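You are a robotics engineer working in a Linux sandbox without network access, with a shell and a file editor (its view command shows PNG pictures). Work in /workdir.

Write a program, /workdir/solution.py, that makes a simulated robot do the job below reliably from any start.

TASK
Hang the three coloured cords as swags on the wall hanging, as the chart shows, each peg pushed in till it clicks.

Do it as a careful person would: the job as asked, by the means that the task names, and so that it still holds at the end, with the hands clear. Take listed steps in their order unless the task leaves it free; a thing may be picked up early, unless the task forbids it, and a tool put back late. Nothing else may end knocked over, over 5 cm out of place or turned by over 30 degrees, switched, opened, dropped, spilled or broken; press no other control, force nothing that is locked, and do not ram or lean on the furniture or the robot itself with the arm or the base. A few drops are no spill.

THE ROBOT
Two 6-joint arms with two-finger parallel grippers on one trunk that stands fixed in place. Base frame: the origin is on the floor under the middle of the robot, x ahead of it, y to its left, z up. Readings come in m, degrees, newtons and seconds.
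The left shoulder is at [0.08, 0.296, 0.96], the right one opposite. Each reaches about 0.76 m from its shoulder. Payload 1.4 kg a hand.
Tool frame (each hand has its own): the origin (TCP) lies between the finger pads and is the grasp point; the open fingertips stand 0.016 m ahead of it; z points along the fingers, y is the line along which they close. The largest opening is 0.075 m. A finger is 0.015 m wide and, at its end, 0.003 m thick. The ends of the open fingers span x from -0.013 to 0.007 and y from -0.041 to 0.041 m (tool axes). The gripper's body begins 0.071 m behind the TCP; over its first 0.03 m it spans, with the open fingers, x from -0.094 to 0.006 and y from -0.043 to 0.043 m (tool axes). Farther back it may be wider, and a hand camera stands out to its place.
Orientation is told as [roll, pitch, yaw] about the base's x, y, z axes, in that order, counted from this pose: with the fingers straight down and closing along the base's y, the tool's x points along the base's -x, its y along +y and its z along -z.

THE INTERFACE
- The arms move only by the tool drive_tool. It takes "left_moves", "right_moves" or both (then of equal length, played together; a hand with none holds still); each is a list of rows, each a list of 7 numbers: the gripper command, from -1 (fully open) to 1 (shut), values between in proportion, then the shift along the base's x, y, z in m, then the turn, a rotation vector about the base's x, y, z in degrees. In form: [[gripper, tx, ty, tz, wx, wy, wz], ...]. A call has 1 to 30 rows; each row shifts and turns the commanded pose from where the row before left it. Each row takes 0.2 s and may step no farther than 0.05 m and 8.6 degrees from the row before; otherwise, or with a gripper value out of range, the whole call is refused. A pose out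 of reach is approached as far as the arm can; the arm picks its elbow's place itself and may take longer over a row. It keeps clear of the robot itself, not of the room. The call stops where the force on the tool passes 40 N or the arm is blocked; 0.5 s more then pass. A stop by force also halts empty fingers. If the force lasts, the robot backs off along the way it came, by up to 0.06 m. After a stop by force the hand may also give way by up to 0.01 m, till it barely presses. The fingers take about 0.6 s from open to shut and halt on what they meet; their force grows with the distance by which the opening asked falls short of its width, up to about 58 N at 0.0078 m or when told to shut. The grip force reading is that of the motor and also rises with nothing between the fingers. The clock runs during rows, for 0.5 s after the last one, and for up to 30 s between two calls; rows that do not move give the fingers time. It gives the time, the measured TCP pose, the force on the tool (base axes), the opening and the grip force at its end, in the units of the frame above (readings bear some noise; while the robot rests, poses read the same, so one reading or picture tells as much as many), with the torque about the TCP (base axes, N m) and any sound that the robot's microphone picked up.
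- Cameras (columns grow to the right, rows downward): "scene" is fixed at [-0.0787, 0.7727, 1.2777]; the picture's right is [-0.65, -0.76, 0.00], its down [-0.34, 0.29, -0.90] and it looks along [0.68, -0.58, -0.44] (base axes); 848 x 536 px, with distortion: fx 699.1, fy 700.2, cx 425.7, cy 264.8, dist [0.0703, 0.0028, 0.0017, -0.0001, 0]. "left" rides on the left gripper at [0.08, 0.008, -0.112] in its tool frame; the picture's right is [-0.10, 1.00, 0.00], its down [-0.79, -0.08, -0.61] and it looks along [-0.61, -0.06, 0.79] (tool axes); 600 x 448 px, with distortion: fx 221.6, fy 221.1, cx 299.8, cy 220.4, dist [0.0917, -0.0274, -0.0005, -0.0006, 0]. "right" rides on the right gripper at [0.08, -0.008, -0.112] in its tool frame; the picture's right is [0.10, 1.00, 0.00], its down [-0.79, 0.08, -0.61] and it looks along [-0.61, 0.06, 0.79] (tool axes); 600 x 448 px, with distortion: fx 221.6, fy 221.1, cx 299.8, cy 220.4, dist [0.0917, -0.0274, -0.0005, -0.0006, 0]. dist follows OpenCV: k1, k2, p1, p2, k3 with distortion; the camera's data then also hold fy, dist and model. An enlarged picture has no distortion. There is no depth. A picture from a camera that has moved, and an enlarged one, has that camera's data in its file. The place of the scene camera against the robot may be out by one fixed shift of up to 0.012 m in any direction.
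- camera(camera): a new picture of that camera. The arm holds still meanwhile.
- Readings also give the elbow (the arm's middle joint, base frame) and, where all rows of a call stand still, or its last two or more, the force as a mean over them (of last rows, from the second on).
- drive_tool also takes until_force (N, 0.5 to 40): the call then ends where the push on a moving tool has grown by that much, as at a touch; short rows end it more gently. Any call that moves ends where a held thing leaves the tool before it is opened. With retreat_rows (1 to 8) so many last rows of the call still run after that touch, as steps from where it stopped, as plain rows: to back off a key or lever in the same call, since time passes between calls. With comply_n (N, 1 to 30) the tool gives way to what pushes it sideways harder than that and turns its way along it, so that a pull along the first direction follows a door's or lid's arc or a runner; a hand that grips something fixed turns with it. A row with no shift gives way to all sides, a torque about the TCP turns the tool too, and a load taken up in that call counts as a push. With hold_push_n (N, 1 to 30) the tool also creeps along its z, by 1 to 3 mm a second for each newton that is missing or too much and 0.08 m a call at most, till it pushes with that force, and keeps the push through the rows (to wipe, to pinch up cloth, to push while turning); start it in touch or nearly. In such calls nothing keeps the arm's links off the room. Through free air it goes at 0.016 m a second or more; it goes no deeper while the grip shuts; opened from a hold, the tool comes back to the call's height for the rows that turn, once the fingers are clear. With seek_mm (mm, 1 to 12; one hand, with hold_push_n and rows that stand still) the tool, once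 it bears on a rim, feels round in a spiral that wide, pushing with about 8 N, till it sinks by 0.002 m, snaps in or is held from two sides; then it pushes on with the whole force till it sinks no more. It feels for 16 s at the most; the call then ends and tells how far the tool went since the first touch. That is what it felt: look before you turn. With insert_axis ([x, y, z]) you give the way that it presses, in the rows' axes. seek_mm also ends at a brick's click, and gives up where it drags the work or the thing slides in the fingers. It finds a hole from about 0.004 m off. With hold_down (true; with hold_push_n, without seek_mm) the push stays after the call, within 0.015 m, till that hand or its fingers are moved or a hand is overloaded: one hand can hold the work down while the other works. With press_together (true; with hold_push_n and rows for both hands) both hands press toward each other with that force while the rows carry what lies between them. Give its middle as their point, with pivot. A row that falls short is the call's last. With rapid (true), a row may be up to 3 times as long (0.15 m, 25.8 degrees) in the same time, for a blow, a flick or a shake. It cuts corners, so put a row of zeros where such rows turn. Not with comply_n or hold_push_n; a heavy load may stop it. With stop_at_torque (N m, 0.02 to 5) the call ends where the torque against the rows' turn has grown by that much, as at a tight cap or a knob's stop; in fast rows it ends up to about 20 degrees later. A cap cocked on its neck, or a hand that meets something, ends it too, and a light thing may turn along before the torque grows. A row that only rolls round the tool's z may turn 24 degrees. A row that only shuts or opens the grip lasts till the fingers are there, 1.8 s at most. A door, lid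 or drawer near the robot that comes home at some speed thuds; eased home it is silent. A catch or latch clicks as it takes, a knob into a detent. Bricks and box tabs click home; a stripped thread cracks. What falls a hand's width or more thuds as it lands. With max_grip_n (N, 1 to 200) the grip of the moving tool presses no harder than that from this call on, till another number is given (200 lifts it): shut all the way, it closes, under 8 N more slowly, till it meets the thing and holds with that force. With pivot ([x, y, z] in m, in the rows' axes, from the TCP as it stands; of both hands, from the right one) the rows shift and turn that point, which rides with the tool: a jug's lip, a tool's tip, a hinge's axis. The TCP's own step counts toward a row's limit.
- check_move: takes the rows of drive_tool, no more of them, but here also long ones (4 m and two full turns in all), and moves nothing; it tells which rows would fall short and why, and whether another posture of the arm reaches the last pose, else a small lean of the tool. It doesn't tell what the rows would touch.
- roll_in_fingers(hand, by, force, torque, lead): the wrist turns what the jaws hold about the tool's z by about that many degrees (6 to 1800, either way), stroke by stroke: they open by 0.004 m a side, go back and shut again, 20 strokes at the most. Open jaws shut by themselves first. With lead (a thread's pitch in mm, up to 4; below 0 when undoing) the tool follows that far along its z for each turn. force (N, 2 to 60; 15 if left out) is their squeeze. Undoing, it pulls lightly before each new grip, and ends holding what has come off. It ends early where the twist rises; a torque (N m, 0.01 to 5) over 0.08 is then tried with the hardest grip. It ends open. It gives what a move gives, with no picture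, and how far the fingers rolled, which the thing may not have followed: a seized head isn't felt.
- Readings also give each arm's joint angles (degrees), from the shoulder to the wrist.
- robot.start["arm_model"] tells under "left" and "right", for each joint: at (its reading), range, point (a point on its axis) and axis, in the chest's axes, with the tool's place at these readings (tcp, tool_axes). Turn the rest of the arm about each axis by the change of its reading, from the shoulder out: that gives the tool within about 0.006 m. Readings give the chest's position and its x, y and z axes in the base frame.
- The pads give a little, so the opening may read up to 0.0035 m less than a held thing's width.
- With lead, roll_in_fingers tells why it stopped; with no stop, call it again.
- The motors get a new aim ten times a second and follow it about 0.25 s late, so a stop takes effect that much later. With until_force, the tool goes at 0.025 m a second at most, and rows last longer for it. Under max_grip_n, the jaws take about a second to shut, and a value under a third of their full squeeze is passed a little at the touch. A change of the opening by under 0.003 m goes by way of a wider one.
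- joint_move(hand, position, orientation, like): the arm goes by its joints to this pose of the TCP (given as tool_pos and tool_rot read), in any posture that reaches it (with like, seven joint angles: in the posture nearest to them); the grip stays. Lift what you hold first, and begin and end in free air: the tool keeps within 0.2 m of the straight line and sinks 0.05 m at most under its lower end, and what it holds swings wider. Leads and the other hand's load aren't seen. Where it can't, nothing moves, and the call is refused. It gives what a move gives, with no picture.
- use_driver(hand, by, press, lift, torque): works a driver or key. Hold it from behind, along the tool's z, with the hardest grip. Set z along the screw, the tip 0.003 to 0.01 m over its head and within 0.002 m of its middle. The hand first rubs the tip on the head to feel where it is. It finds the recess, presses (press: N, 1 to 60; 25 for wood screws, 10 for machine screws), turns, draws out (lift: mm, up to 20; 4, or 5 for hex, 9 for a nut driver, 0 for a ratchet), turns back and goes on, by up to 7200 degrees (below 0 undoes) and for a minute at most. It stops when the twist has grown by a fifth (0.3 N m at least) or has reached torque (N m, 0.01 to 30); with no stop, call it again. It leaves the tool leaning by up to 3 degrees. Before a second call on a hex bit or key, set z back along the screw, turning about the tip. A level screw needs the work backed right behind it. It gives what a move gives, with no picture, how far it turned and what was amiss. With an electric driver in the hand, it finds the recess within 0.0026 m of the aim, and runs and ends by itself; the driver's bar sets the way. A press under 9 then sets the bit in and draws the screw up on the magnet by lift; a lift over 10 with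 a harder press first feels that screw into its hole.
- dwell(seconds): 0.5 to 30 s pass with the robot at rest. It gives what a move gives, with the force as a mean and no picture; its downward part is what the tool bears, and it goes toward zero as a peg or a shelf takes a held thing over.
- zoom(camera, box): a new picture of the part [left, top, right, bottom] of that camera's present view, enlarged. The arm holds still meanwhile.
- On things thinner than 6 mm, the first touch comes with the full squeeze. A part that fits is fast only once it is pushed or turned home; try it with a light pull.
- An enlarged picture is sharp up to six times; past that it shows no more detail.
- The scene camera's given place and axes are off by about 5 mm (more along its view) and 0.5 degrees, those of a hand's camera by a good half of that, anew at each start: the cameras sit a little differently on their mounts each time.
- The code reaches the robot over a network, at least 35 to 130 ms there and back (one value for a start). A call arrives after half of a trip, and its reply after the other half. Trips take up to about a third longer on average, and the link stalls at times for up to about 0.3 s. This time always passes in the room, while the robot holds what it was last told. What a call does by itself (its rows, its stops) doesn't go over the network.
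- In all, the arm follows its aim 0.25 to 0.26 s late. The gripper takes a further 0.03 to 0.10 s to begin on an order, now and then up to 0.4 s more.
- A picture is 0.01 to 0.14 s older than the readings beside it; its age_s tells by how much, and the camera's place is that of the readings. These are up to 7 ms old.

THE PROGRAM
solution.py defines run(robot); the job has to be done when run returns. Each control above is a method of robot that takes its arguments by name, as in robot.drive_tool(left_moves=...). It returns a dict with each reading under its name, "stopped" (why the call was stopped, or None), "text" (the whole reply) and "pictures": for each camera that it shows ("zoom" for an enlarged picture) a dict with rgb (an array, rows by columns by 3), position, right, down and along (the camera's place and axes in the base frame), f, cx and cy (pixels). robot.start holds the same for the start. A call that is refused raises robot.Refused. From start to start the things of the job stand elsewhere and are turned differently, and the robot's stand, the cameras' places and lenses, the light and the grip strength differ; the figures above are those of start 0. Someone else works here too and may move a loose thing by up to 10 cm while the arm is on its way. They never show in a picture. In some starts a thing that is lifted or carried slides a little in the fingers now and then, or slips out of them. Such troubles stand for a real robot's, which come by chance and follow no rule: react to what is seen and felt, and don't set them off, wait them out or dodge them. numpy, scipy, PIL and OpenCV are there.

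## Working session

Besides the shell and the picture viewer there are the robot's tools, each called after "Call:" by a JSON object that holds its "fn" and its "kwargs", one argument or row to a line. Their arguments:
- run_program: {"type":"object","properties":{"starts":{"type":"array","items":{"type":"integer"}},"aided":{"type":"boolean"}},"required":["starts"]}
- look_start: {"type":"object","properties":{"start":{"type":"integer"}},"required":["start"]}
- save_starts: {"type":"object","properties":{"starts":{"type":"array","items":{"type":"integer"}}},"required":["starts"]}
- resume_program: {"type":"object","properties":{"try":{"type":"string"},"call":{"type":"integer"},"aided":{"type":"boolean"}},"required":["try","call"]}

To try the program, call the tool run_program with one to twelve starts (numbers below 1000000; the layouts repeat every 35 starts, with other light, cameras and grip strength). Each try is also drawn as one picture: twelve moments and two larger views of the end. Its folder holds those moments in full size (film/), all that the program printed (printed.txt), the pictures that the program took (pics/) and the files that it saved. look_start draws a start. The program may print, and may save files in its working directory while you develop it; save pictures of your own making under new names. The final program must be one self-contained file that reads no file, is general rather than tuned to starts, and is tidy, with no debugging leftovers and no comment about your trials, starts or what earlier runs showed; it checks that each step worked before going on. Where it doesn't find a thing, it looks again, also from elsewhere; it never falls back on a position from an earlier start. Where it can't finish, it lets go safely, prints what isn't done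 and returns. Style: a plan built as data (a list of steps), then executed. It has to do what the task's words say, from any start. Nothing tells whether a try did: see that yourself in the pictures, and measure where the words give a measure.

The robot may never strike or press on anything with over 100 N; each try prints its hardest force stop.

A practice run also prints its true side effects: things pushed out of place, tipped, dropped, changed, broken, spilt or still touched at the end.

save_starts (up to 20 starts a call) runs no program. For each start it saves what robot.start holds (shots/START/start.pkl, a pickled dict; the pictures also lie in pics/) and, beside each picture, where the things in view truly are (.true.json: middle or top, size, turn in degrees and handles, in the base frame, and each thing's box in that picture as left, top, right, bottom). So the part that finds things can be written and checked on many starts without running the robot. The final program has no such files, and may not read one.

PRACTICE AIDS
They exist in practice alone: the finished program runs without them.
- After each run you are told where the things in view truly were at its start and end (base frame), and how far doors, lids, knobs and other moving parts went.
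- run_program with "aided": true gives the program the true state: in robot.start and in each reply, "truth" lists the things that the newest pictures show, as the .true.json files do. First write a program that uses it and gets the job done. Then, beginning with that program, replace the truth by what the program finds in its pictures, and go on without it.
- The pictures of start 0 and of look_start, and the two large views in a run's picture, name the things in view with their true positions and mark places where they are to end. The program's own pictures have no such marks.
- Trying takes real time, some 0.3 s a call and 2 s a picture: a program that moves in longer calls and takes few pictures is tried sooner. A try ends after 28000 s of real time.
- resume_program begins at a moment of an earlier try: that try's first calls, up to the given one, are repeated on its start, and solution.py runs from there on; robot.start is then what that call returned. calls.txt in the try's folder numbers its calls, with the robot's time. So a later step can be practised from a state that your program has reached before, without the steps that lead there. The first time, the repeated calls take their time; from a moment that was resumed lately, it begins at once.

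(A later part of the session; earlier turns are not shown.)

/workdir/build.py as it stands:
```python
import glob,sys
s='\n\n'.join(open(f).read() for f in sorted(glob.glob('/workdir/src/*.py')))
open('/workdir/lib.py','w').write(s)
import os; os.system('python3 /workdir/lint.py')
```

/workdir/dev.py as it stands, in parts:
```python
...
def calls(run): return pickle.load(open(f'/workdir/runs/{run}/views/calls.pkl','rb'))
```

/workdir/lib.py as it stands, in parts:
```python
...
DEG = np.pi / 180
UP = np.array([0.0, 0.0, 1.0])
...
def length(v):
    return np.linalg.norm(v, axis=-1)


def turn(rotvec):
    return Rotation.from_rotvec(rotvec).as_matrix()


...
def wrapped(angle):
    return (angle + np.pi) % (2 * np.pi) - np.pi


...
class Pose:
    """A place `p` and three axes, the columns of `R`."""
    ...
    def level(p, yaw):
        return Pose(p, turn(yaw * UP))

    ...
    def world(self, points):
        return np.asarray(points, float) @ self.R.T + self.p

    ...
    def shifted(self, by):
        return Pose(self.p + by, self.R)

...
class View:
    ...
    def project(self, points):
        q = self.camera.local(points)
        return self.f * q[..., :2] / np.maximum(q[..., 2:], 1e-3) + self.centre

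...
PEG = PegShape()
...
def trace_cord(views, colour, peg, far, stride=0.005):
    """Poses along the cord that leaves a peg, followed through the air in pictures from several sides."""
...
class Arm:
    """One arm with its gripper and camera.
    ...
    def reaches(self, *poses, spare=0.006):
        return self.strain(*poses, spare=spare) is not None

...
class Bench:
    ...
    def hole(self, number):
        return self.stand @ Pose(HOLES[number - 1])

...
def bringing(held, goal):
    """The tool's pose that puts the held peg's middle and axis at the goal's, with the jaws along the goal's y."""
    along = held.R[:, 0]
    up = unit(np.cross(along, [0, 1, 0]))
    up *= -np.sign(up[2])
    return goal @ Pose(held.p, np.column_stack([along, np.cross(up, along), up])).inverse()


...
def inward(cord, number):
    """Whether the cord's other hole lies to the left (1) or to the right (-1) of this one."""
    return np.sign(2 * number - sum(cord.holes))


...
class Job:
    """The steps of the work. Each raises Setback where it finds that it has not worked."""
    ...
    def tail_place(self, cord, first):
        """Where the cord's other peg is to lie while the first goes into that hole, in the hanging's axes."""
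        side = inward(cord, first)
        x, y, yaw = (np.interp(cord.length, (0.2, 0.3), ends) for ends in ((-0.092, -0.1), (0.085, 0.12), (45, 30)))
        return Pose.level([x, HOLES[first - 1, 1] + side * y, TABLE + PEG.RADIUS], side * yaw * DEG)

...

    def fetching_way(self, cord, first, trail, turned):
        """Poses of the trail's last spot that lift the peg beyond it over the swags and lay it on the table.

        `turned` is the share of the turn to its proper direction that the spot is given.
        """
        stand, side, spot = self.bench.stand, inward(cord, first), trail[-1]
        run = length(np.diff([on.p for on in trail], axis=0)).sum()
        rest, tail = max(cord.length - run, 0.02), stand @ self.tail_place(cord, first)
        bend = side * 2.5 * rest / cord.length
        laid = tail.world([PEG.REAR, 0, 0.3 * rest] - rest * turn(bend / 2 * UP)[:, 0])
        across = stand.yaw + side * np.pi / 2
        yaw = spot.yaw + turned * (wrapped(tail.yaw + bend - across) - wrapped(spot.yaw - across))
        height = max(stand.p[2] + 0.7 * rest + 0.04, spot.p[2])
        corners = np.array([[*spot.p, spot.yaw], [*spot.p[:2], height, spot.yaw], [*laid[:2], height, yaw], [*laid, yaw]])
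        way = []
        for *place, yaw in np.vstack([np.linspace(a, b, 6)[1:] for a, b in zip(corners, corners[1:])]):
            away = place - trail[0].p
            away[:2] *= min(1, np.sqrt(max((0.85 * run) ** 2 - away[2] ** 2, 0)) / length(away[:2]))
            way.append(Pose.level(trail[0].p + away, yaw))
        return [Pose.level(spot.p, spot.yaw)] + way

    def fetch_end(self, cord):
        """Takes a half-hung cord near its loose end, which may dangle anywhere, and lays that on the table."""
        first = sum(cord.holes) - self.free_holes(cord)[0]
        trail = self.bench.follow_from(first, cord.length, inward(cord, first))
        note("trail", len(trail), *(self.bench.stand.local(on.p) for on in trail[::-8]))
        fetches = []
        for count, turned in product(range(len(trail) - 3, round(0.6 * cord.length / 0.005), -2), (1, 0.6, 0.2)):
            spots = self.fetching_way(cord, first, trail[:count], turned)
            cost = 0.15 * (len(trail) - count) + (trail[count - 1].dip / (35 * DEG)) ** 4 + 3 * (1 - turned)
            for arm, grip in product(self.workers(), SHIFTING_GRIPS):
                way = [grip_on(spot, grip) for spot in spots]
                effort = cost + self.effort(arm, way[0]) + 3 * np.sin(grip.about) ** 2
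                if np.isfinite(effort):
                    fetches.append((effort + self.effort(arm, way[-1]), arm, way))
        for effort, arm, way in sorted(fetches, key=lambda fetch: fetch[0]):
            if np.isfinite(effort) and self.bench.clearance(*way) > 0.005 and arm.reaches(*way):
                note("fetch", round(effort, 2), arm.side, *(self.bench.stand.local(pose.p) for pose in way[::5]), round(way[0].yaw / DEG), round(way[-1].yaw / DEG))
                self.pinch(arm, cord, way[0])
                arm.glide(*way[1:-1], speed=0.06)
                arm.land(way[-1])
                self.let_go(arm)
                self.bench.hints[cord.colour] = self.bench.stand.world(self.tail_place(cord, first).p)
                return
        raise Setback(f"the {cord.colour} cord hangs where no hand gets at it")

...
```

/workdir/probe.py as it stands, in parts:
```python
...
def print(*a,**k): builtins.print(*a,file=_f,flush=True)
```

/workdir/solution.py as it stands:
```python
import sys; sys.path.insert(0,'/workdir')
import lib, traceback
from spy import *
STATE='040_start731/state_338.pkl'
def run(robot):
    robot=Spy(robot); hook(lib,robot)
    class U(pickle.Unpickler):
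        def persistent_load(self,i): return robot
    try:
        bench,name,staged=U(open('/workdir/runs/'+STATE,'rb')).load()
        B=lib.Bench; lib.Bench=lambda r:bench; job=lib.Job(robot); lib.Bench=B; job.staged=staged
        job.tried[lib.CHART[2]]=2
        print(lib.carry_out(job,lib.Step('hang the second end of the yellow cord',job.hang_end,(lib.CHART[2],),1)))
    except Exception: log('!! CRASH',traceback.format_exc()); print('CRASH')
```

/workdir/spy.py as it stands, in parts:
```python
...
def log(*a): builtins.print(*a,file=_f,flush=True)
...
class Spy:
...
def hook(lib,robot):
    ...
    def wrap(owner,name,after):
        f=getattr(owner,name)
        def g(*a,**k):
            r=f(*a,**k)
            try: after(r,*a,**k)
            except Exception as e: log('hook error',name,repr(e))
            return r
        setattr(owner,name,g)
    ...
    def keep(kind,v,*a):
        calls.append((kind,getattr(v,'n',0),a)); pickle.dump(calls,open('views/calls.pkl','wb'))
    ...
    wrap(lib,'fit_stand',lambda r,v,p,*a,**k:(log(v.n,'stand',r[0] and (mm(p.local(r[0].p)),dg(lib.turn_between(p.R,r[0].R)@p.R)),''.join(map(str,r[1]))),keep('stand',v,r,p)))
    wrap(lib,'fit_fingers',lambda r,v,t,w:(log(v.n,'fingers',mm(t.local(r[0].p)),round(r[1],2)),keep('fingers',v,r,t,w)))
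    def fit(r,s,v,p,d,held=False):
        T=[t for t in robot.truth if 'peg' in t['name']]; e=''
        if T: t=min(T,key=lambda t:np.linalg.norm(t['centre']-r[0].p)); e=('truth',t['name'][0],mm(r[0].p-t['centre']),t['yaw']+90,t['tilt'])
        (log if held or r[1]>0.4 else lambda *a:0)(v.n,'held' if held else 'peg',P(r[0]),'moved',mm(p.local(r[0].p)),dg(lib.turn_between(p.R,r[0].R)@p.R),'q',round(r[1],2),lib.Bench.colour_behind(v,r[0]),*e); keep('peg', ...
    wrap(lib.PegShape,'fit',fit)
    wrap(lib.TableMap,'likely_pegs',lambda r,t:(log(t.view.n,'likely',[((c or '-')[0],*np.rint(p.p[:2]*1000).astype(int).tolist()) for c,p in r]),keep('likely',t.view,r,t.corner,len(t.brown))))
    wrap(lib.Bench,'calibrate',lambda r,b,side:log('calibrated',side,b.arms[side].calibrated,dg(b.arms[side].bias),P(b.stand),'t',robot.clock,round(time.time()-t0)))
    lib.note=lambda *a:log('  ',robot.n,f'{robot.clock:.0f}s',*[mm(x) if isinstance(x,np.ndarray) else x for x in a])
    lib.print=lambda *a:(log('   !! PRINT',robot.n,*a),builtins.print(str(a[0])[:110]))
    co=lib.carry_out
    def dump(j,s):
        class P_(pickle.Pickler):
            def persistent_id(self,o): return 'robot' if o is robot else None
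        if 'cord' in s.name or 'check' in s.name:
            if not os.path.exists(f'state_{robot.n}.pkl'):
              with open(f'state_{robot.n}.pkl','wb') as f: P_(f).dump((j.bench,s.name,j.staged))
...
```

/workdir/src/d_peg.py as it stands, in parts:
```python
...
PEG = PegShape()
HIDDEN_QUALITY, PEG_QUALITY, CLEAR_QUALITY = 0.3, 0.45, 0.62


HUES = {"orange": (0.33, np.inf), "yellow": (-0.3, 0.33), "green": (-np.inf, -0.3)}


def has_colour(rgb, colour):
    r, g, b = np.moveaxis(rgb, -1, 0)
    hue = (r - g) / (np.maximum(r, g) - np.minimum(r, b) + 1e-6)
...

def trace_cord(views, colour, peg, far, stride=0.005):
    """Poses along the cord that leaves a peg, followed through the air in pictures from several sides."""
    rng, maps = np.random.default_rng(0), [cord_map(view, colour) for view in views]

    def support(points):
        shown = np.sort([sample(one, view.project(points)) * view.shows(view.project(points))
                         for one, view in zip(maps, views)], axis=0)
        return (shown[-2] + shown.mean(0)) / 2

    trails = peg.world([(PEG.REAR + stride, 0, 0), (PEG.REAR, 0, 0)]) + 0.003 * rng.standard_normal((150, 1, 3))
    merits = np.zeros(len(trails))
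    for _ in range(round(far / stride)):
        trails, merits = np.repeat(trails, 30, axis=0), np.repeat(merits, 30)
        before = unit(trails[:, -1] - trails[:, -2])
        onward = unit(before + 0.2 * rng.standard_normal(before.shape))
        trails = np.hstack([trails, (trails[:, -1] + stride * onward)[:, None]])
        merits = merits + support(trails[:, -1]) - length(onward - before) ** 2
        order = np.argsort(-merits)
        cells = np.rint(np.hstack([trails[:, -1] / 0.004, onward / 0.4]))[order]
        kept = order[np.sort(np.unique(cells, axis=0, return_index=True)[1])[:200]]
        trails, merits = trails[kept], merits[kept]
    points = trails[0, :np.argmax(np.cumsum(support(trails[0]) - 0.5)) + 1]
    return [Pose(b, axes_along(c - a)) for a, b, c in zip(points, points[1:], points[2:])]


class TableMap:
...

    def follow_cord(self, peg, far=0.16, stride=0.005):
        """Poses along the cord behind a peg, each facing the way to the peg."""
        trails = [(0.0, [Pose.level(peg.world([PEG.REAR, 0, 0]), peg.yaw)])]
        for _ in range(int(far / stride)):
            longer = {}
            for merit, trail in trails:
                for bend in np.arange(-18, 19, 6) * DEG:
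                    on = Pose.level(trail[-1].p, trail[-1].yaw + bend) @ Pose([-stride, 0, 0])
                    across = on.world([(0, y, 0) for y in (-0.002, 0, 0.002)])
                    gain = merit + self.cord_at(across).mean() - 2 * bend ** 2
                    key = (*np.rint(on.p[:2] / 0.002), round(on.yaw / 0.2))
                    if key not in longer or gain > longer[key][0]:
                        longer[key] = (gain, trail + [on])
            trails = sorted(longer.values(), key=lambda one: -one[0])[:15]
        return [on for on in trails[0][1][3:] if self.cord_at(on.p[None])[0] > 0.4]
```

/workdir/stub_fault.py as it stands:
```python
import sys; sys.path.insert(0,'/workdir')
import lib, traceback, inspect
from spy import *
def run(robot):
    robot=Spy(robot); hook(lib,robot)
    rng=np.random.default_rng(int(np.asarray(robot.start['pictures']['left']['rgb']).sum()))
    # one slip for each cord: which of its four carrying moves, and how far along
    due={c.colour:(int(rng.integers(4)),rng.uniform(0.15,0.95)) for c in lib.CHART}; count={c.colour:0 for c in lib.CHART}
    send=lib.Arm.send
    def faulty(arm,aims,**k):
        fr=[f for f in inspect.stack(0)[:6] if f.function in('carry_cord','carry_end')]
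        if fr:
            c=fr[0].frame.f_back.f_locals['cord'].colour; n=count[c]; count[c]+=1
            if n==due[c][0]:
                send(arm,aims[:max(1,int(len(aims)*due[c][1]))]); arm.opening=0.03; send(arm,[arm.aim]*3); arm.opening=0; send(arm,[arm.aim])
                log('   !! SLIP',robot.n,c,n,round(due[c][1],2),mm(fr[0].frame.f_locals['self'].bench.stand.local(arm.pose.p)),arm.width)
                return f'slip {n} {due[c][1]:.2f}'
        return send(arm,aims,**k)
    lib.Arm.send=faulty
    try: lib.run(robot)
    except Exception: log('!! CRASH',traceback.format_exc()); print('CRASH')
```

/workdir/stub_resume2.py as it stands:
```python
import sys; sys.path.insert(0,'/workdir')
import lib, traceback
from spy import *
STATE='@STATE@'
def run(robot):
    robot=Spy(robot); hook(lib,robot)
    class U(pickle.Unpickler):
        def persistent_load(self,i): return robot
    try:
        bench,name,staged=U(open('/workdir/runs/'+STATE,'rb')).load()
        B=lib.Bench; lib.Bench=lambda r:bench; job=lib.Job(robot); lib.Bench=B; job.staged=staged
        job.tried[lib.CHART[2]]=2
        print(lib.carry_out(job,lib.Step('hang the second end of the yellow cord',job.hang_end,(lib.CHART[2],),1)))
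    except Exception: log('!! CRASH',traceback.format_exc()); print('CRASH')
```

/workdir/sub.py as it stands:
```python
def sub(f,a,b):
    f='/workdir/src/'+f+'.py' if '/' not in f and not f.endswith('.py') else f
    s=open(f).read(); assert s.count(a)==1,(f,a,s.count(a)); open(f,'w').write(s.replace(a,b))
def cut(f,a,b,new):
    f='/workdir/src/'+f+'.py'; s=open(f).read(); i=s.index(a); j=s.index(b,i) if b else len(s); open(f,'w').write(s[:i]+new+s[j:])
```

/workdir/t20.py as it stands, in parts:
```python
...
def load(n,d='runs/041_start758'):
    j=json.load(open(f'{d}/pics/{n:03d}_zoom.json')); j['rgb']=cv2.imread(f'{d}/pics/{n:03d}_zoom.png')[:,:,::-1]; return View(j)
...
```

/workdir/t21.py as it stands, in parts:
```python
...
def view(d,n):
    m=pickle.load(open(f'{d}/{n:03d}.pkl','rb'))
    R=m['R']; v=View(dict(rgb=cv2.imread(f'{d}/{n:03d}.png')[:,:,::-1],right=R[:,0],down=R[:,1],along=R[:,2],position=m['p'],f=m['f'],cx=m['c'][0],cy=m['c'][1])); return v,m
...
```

```bash
cd /workdir && grep -vE " peg | held |likely|hole|feed" runs/042_start731/log.txt | cut -c1-260 | head -14; cat > t23.py <<'E'
"""redo the traces of a run and draw them"""
import sys,glob,re,pickle,numpy as np,cv2,lib,t21,t16
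from lib import *
rows=[]
for d in sys.argv[1:]:
    d='runs/'+d
    for k,n,a in pickle.load(open(d+'/views/calls.pkl','rb')):
        if k!='trace': continue
        ns,colour,peg,far=a; V=[t21.view(d+'/views',n) for n in ns]
        tr=trace_cord([v for v,m in V],colour,peg,far); P=np.array([p.p for p in tr])
        T=[t['centre'] for v,m in V for t in m['truth'] if t['name']==colour+' cord peg']
        print(d,ns,len(tr),'end to true peg',T and round(1000*min(length(np.array(T)-tr[-1].world([0.029,0,0])))))
        row=[]
        for v,m in V:
            im=v.rgb[:,:,::-1].astype(np.uint8).copy()
            for u in v.project(P): cv2.circle(im,tuple(np.rint(u).astype(int).tolist()),3,(255,0,0),-1)
            row.append(cv2.resize(im,None,fx=.55,fy=.55,interpolation=cv2.INTER_AREA))
        rows.append(np.hstack((row+[0*row[0]]*4)[:4]))
cv2.imwrite('v/m.png',np.vstack(rows))
E
python3 - <<'E'
import pickle,lib,t16
from sub import *
sub('spy.py',"    wrap(lib.Bench,'calibrate'","    wrap(lib,'trace_cord',lambda r,V,c,p,f:keep('trace',V[-1],[v.n for v in V],c,p,f))\n    wrap(lib.Bench,'calibrate'")
import glob
j,_=t16.load('runs/040_start731/state_338.pkl')
f='runs/042_start731/views/calls.pkl'; c=pickle.load(open(f,'rb')); ns=sorted(int(x[-7:-4]) for x in glob.glob('runs/042_start731/views/*.png'))[:4]
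c.append(('trace',ns[-1],(ns,'yellow',j.bench.hole(2)@lib.Pose([-0.008,0,0]),0.3))); pickle.dump(c,open(f,'wb'))
E
python3 t23.py 042_start731; head -14 runs/042_start731/calls.txt | tr '\n' ';'; tail -92 runs/042_start731/calls.txt | head -16 | tr '\n' ';'
```

```text
===== hang the second end of the yellow cord 0
   9 548s trail 60 [-46.3, -77.7, -62.7] [-73.5, -64.1, -36.9] [-99.3, -44.4, -15.3] [-117.3, -9.7, -11.6] [-122.8, 29.2, -16.6] [-112.2, 67.0, -22.1] [-87.6, 96.9, -14.7] [-50.8, 107.7, -5.0]
   9 548s fetch 2.55 left [-105.4, -36.9, -6.8] [-102.0, -27.8, 106.1] [-178.5, 75.9, 106.1] [-178.5, 75.9, -60.4] 128 111
   13 574s pinch 0.0048 [-0.6, -0.5, -0.9]
   22 591s way inf left 7 [-122.2, 20.6, -91.5] -159 40
   22 591s shift left 7 [-122.2, 20.6, -91.5] -159 [-120.0, -10.0, -94.5] 30 [0.0, 0.0, 0.0] 0 50
   26 601s landed [-1.7, -1.6, 2.0] [0.2, 0.0, 0.3]
   29 604s grip miss [0.8, -2.3, -0.2] [-0.4, -0.1, 0.1]
   41 634s way inf left 7 [-176.0, -32.5, -91.8] -172 40
   41 634s shift left 7 [-176.0, -32.5, -91.8] -172 [-120.0, -10.0, -94.5] -30 [0.0, 0.0, 0.0] 20 50
   45 645s landed [0.9, -2.5, 3.2] [0.6, 0.5, -0.1]
   47 646s grip miss [1.3, -0.1, 1.5] [-0.5, -0.5, 1.0]
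   58 668s way 0.0 left 7 [-131.3, -18.0, -91.0] -36 40
   62 676s landed [1.0, -1.5, -0.0] [-0.1, -0.3, 0.8]
runs/042_start731 [3, 5, 7, 9] 60 end to true peg 4
1 2.3 s drive_tool;2 4.5 s drive_tool;3 4.6 s zoom;4 6.7 s drive_tool;5 6.8 s zoom;6 8.9 s drive_tool;7 9.0 s zoom;8 11.8 s drive_tool;9 12.0 s zoom;10 14.9 s drive_tool;11 15.0 s zoom;12 18.0 s drive_tool;13 22.5 s drive_tool;14 22.6 s zoom;337 535.0 s drive_tool;338 535.1 s zoom;339 537.8 s drive_tool;340 541.2 s drive_tool;341 541.3 s zoom;342 543.6 s drive_tool;343 543.7 s zoom;344 545.9 s drive_tool;345 546.0 s zoom;346 548.1 s drive_tool;347 548.2 s zoom;348 569.3 s drive_tool;349 570.9 s drive_tool;350 572.7 s drive_tool;351 574.0 s drive_tool;352 580.6 s drive_tool;
```

View /workdir/v/m.png

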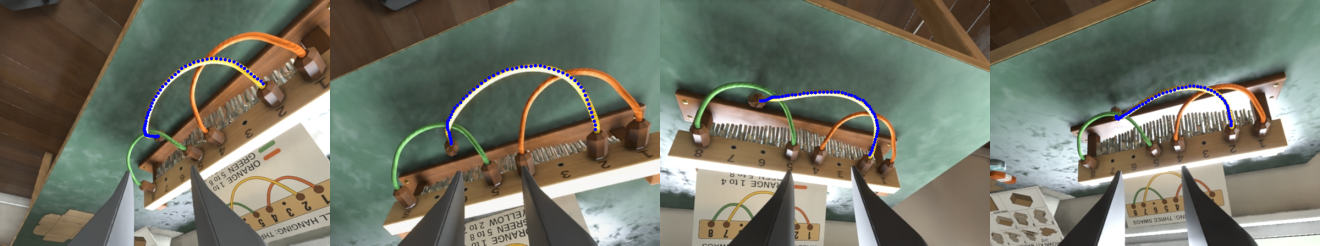

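```bash
cd /workdir && python3 - <<'E'
from sub import *
cut('i_job','''    def fetching_way(''','''    def fetch_end(''','''    def fetching_way(self, cord, first, trail, share):
        """Poses of the trail's last spot that lift the peg beyond it over the swags and tip it over into its place.

        The spot gets that share of the turn to its proper direction, and the cord before it stays slack.
        """
        stand, side, spot = self.bench.stand, inward(cord, first), trail[-1]
        rest, tail = max(cord.length - len(trail) * STRIDE, 0.02), stand @ self.tail_place(cord, first)
        bend, across = side * 2.5 * rest / cord.length, stand.yaw + side * np.pi / 2
        yaw = spot.yaw + share * (wrapped(tail.yaw + bend - across) - wrapped(spot.yaw - across))
        chord = rest * turn(bend / 2 * UP)[:, 0]
        touch, laid = tail.world([[0.01, 0, 0.04 + 0.6 * rest] - 0.6 * chord, [PEG.REAR, 0, 0.25 * rest] - chord])
        top = max(stand.p[2] + 0.04 + 0.7 * rest, spot.p[2])
        corners = [(*spot.p, spot.yaw), (*spot.p[:2], top, spot.yaw), (*touch[:2], top, yaw), (*touch, yaw), (*laid, yaw)]
        way = [Pose.level(spot.p, spot.yaw)]
        for *place, yaw in np.vstack([np.linspace(a, b, 6)[1:] for a, b in zip(corners, corners[1:])]):
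            away = place - trail[0].p
            away[:2] *= min(1, np.sqrt(max((0.85 * len(trail) * STRIDE) ** 2 - away[2] ** 2, 0)) / length(away[:2]))
            way.append(Pose.level(trail[0].p + away, yaw))
        return way

''')
sub('i_job','''        for count, turned in product(range(len(trail) - 3, round(0.6 * cord.length / 0.005), -2), (1, 0.6, 0.2)):
            spots = self.fetching_way(cord, first, trail[:count], turned)
            cost = 0.15 * (len(trail) - count) + (trail[count - 1].dip / (35 * DEG)) ** 4 + 3 * (1 - turned)''','''        for count, share in product(range(len(trail) - 3, round(0.55 * cord.length / STRIDE), -2), (1, 0.6, 0.2)):
            spots = self.fetching_way(cord, first, trail[:count], share)
            cost = 0.15 * (len(trail) - count) + (trail[count - 1].dip / (35 * DEG)) ** 4 + 3 * (1 - share)''')
sub('d_peg','def trace_cord(views, colour, peg, far, stride=0.005):','def trace_cord(views, colour, peg, far):')
sub('d_peg','(PEG.REAR + stride, 0, 0)','(PEG.REAR + STRIDE, 0, 0)')
sub('d_peg','range(round(far / stride))','range(round(far / STRIDE))')
sub('d_peg','+ stride * onward','+ STRIDE * onward')
sub('d_peg','def follow_cord(self, peg, far=0.16, stride=0.005):','def follow_cord(self, peg, far=0.16):')
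sub('d_peg','range(int(far / stride))','range(int(far / STRIDE))')
sub('d_peg','Pose([-stride, 0, 0])','Pose([-STRIDE, 0, 0])')
sub('d_peg','''0.3, 0.45, 0.62


HUES = {"orange": (0.33, np.inf), "yellow": (-0.3, 0.33), "green": (-np.inf, -0.3)}
''','''0.3, 0.45, 0.62


# ---------------------------------------------------------------- cords

HUES = {"orange": (0.33, np.inf), "yellow": (-0.3, 0.33), "green": (-np.inf, -0.3)}
STRIDE = 0.005
''')
E
python3 build.py; grep -n -- "^-- " runs/040_start732/log.txt | tail -3; sed "s#@STATE@#040_start732/state_303.pkl#" stub_resume2.py > solution.py
```

```text
218:-- finish the yellow cord 444
264:-- check the swags 587
298:-- clear the hands 671
```

Call:
{"fn": "resume_program", "kwargs": {
  "try": "040_start732",
  "call": 303,
  "aided": true
}}

```text
start 732: the program ran to its end; ended at 576 s after 55 calls; force stops 0; side effects: none; picture: runs/043_start732/film.png
truly, at the start (base frame, m): orange swag cord middle [0.336, 0.423, 0.725]; orange cord peg middle [0.417, 0.433, 0.73], turned -114.0 degrees; orange cord peg middle [0.383, 0.356, 0.73], turned -114.0 degrees; green swag cord middle [0.525, -0.234, 0.725]; green cord peg middle [0.601, -0.204, 0.73], turned -99.0 degrees; green cord peg middle [0.587, -0.287, 0.73], turned -99.0 degrees; yellow swag cord middle [0.334, -0.252, 0.724]; yellow cord peg middle [0.374, -0.148, 0.73], turned -59.0 degrees; yellow cord peg middle [0.444, -0.265, 0.73], turned -59.0 degrees; brown kit mailer left front ear middle [0.373, -0.616, 0.721], turned to -0.0 degrees (shut 90.0, open 0.0); brown kit mailer left inner wall middle [0.455, -0.543, 0.721], turned to 0.0 degrees (shut 90.0, open 0.0); brown kit mailer left wall top middle [0.455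, -0.575, 0.721], turned to 0.0 degrees (shut 90.0, open 0.0); brown kit mailer left outer wall middle [0.455, -0.607, 0.721], turned to -0.0 degrees (shut 90.0, open 0.0); bead tin middle [0.535, -0.46, 0.73], turned -90.0 degrees; brown kit mailer front wall middle [0.372, -0.73, 0.721], turned to 0.0 degrees (shut 90.0, open 0.0); brown kit mailer middle [0.455, -0.73, 0.721], turned -90.0 degrees
truly, at the end (base frame, m): orange swag cord middle [0.394, 0.149, 0.818]; orange cord peg middle [0.457, 0.214, 0.825], turned 90.0 degrees; orange cord peg middle [0.457, 0.082, 0.825], turned -68.0 degrees; green swag cord middle [0.395, -0.027, 0.809]; green cord peg middle [0.457, 0.038, 0.825], turned -90.0 degrees; green cord peg middle [0.457, -0.094, 0.825], turned -90.0 degrees; yellow swag cord middle [0.384, 0.061, 0.811]; yellow cord peg middle [0.457, 0.17, 0.825], turned -90.0 degrees; yellow cord peg middle [0.457, -0.05, 0.825], turned -90.0 degrees; brown kit mailer left front ear middle [0.373, -0.616, 0.721], turned to -0.0 degrees (shut 90.0, open 0.0); brown kit mailer left inner wall middle [0.455, -0.543, 0.721], turned to 0.0 degrees (shut 90.0, open 0.0); brown kit mailer left wall top middle [0.455, -0.575, 0.721], turned to 0.0 degrees (shut 90.0, open 0.0); brown kit mailer left outer wall middle [0.455, -0.607, 0.721], turned to -0.0 degrees (shut 90.0, open 0.0); bead tin middle [0.535, -0.46, 0.73], turned -90.0 degrees; swag chart middle [0.813, 0.043, 0.822], turned -84.0 degrees; brown kit mailer front wall middle [0.372, -0.73, 0.721], turned to 0.0 degrees (shut 90.0, open 0.0)
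truly, parts that move: brown kit mailer left front ear turns from 90 (shut) to 0 (open) degrees: -0 at the start, -0 to -0 on the way, -0 at the end; brown kit mailer left inner wall turns from 90 (shut) to 0 (open) degrees: 0 at the start, 0 to 0 on the way, 0 at the end; brown kit mailer left wall top turns from 90 (shut) to 0 (open) degrees: 0 at the start, 0 to 0 on the way, 0 at the end; brown kit mailer left outer wall turns from 90 (shut) to 0 (open) degrees: -0 at the start, -0 to -0 on the way, -0 at the end; brown kit mailer front wall turns from 90 (shut) to 0 (open) degrees: 0 at the start, 0 to 0 on the way, 0 at the end; brown kit mailer left lid wing turns from 90 (shut) to 0 (open) degrees: 0 at the start, 0 to 0 on the way, 0 at the end; brown kit mailer left back ear turns from 90 (shut) to 0 (open) degrees: 0 at the start, 0 to 0 on the way, 0 at the end
True
```

```bash
cd /workdir && grep -E " way | shift |fetch" runs/043_start732/log.txt | cut -c1-200; python3 - <<'E'
s=open('stub_fault.py').read()
s=s.replace("    send=lib.Arm.send\n","""    edge=rng.uniform()<0.6; out=rng.uniform(0.08,0.11)
    due['yellow']=(-1,0) if edge else (int(rng.integers(2,4)),rng.uniform(0.8,0.98))
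    for c in ('orange','green'): due[c]=(int(rng.integers(2,4)),rng.uniform(0.7,0.98))
    log('FAULTS',edge,out,due)
    lay=lib.Job.laying_way
    def laying(job,cord,first):
        way=lay(job,cord,first)
        if edge and cord.colour=='yellow' and inspect.stack(0)[1].function=='carry_cord':
            arm=inspect.stack(0)[1].frame.f_locals['arm']
            for k in (1,0.85,0.7,0.5):
                w=[p.shifted(-k*s*out*job.bench.stand.R[:,0]) for p,s in zip(way,(1,1,0.5))]
                if arm.reaches(*(lib.bringing(arm.held,p) for p in w)): log('   !! EDGE',k*out); return w
        return way
    lib.Job.laying_way=laying
    send=lib.Arm.send
""")
open('stub_fault2.py','w').write(s)
E
cp stub_fault2.py solution.py
```

```text
   8 475s fetch 1.18 left [-84.6, -19.2, 29.1] [-84.6, -19.2, 67.6] [-114.2, 3.5, 67.6] [-114.2, 3.5, -29.4] [-151.7, 26.3, -78.1] 102 138
   22 533s way 0.12 left 7 [-98.5, -20.3, -92.3] -40 40
```

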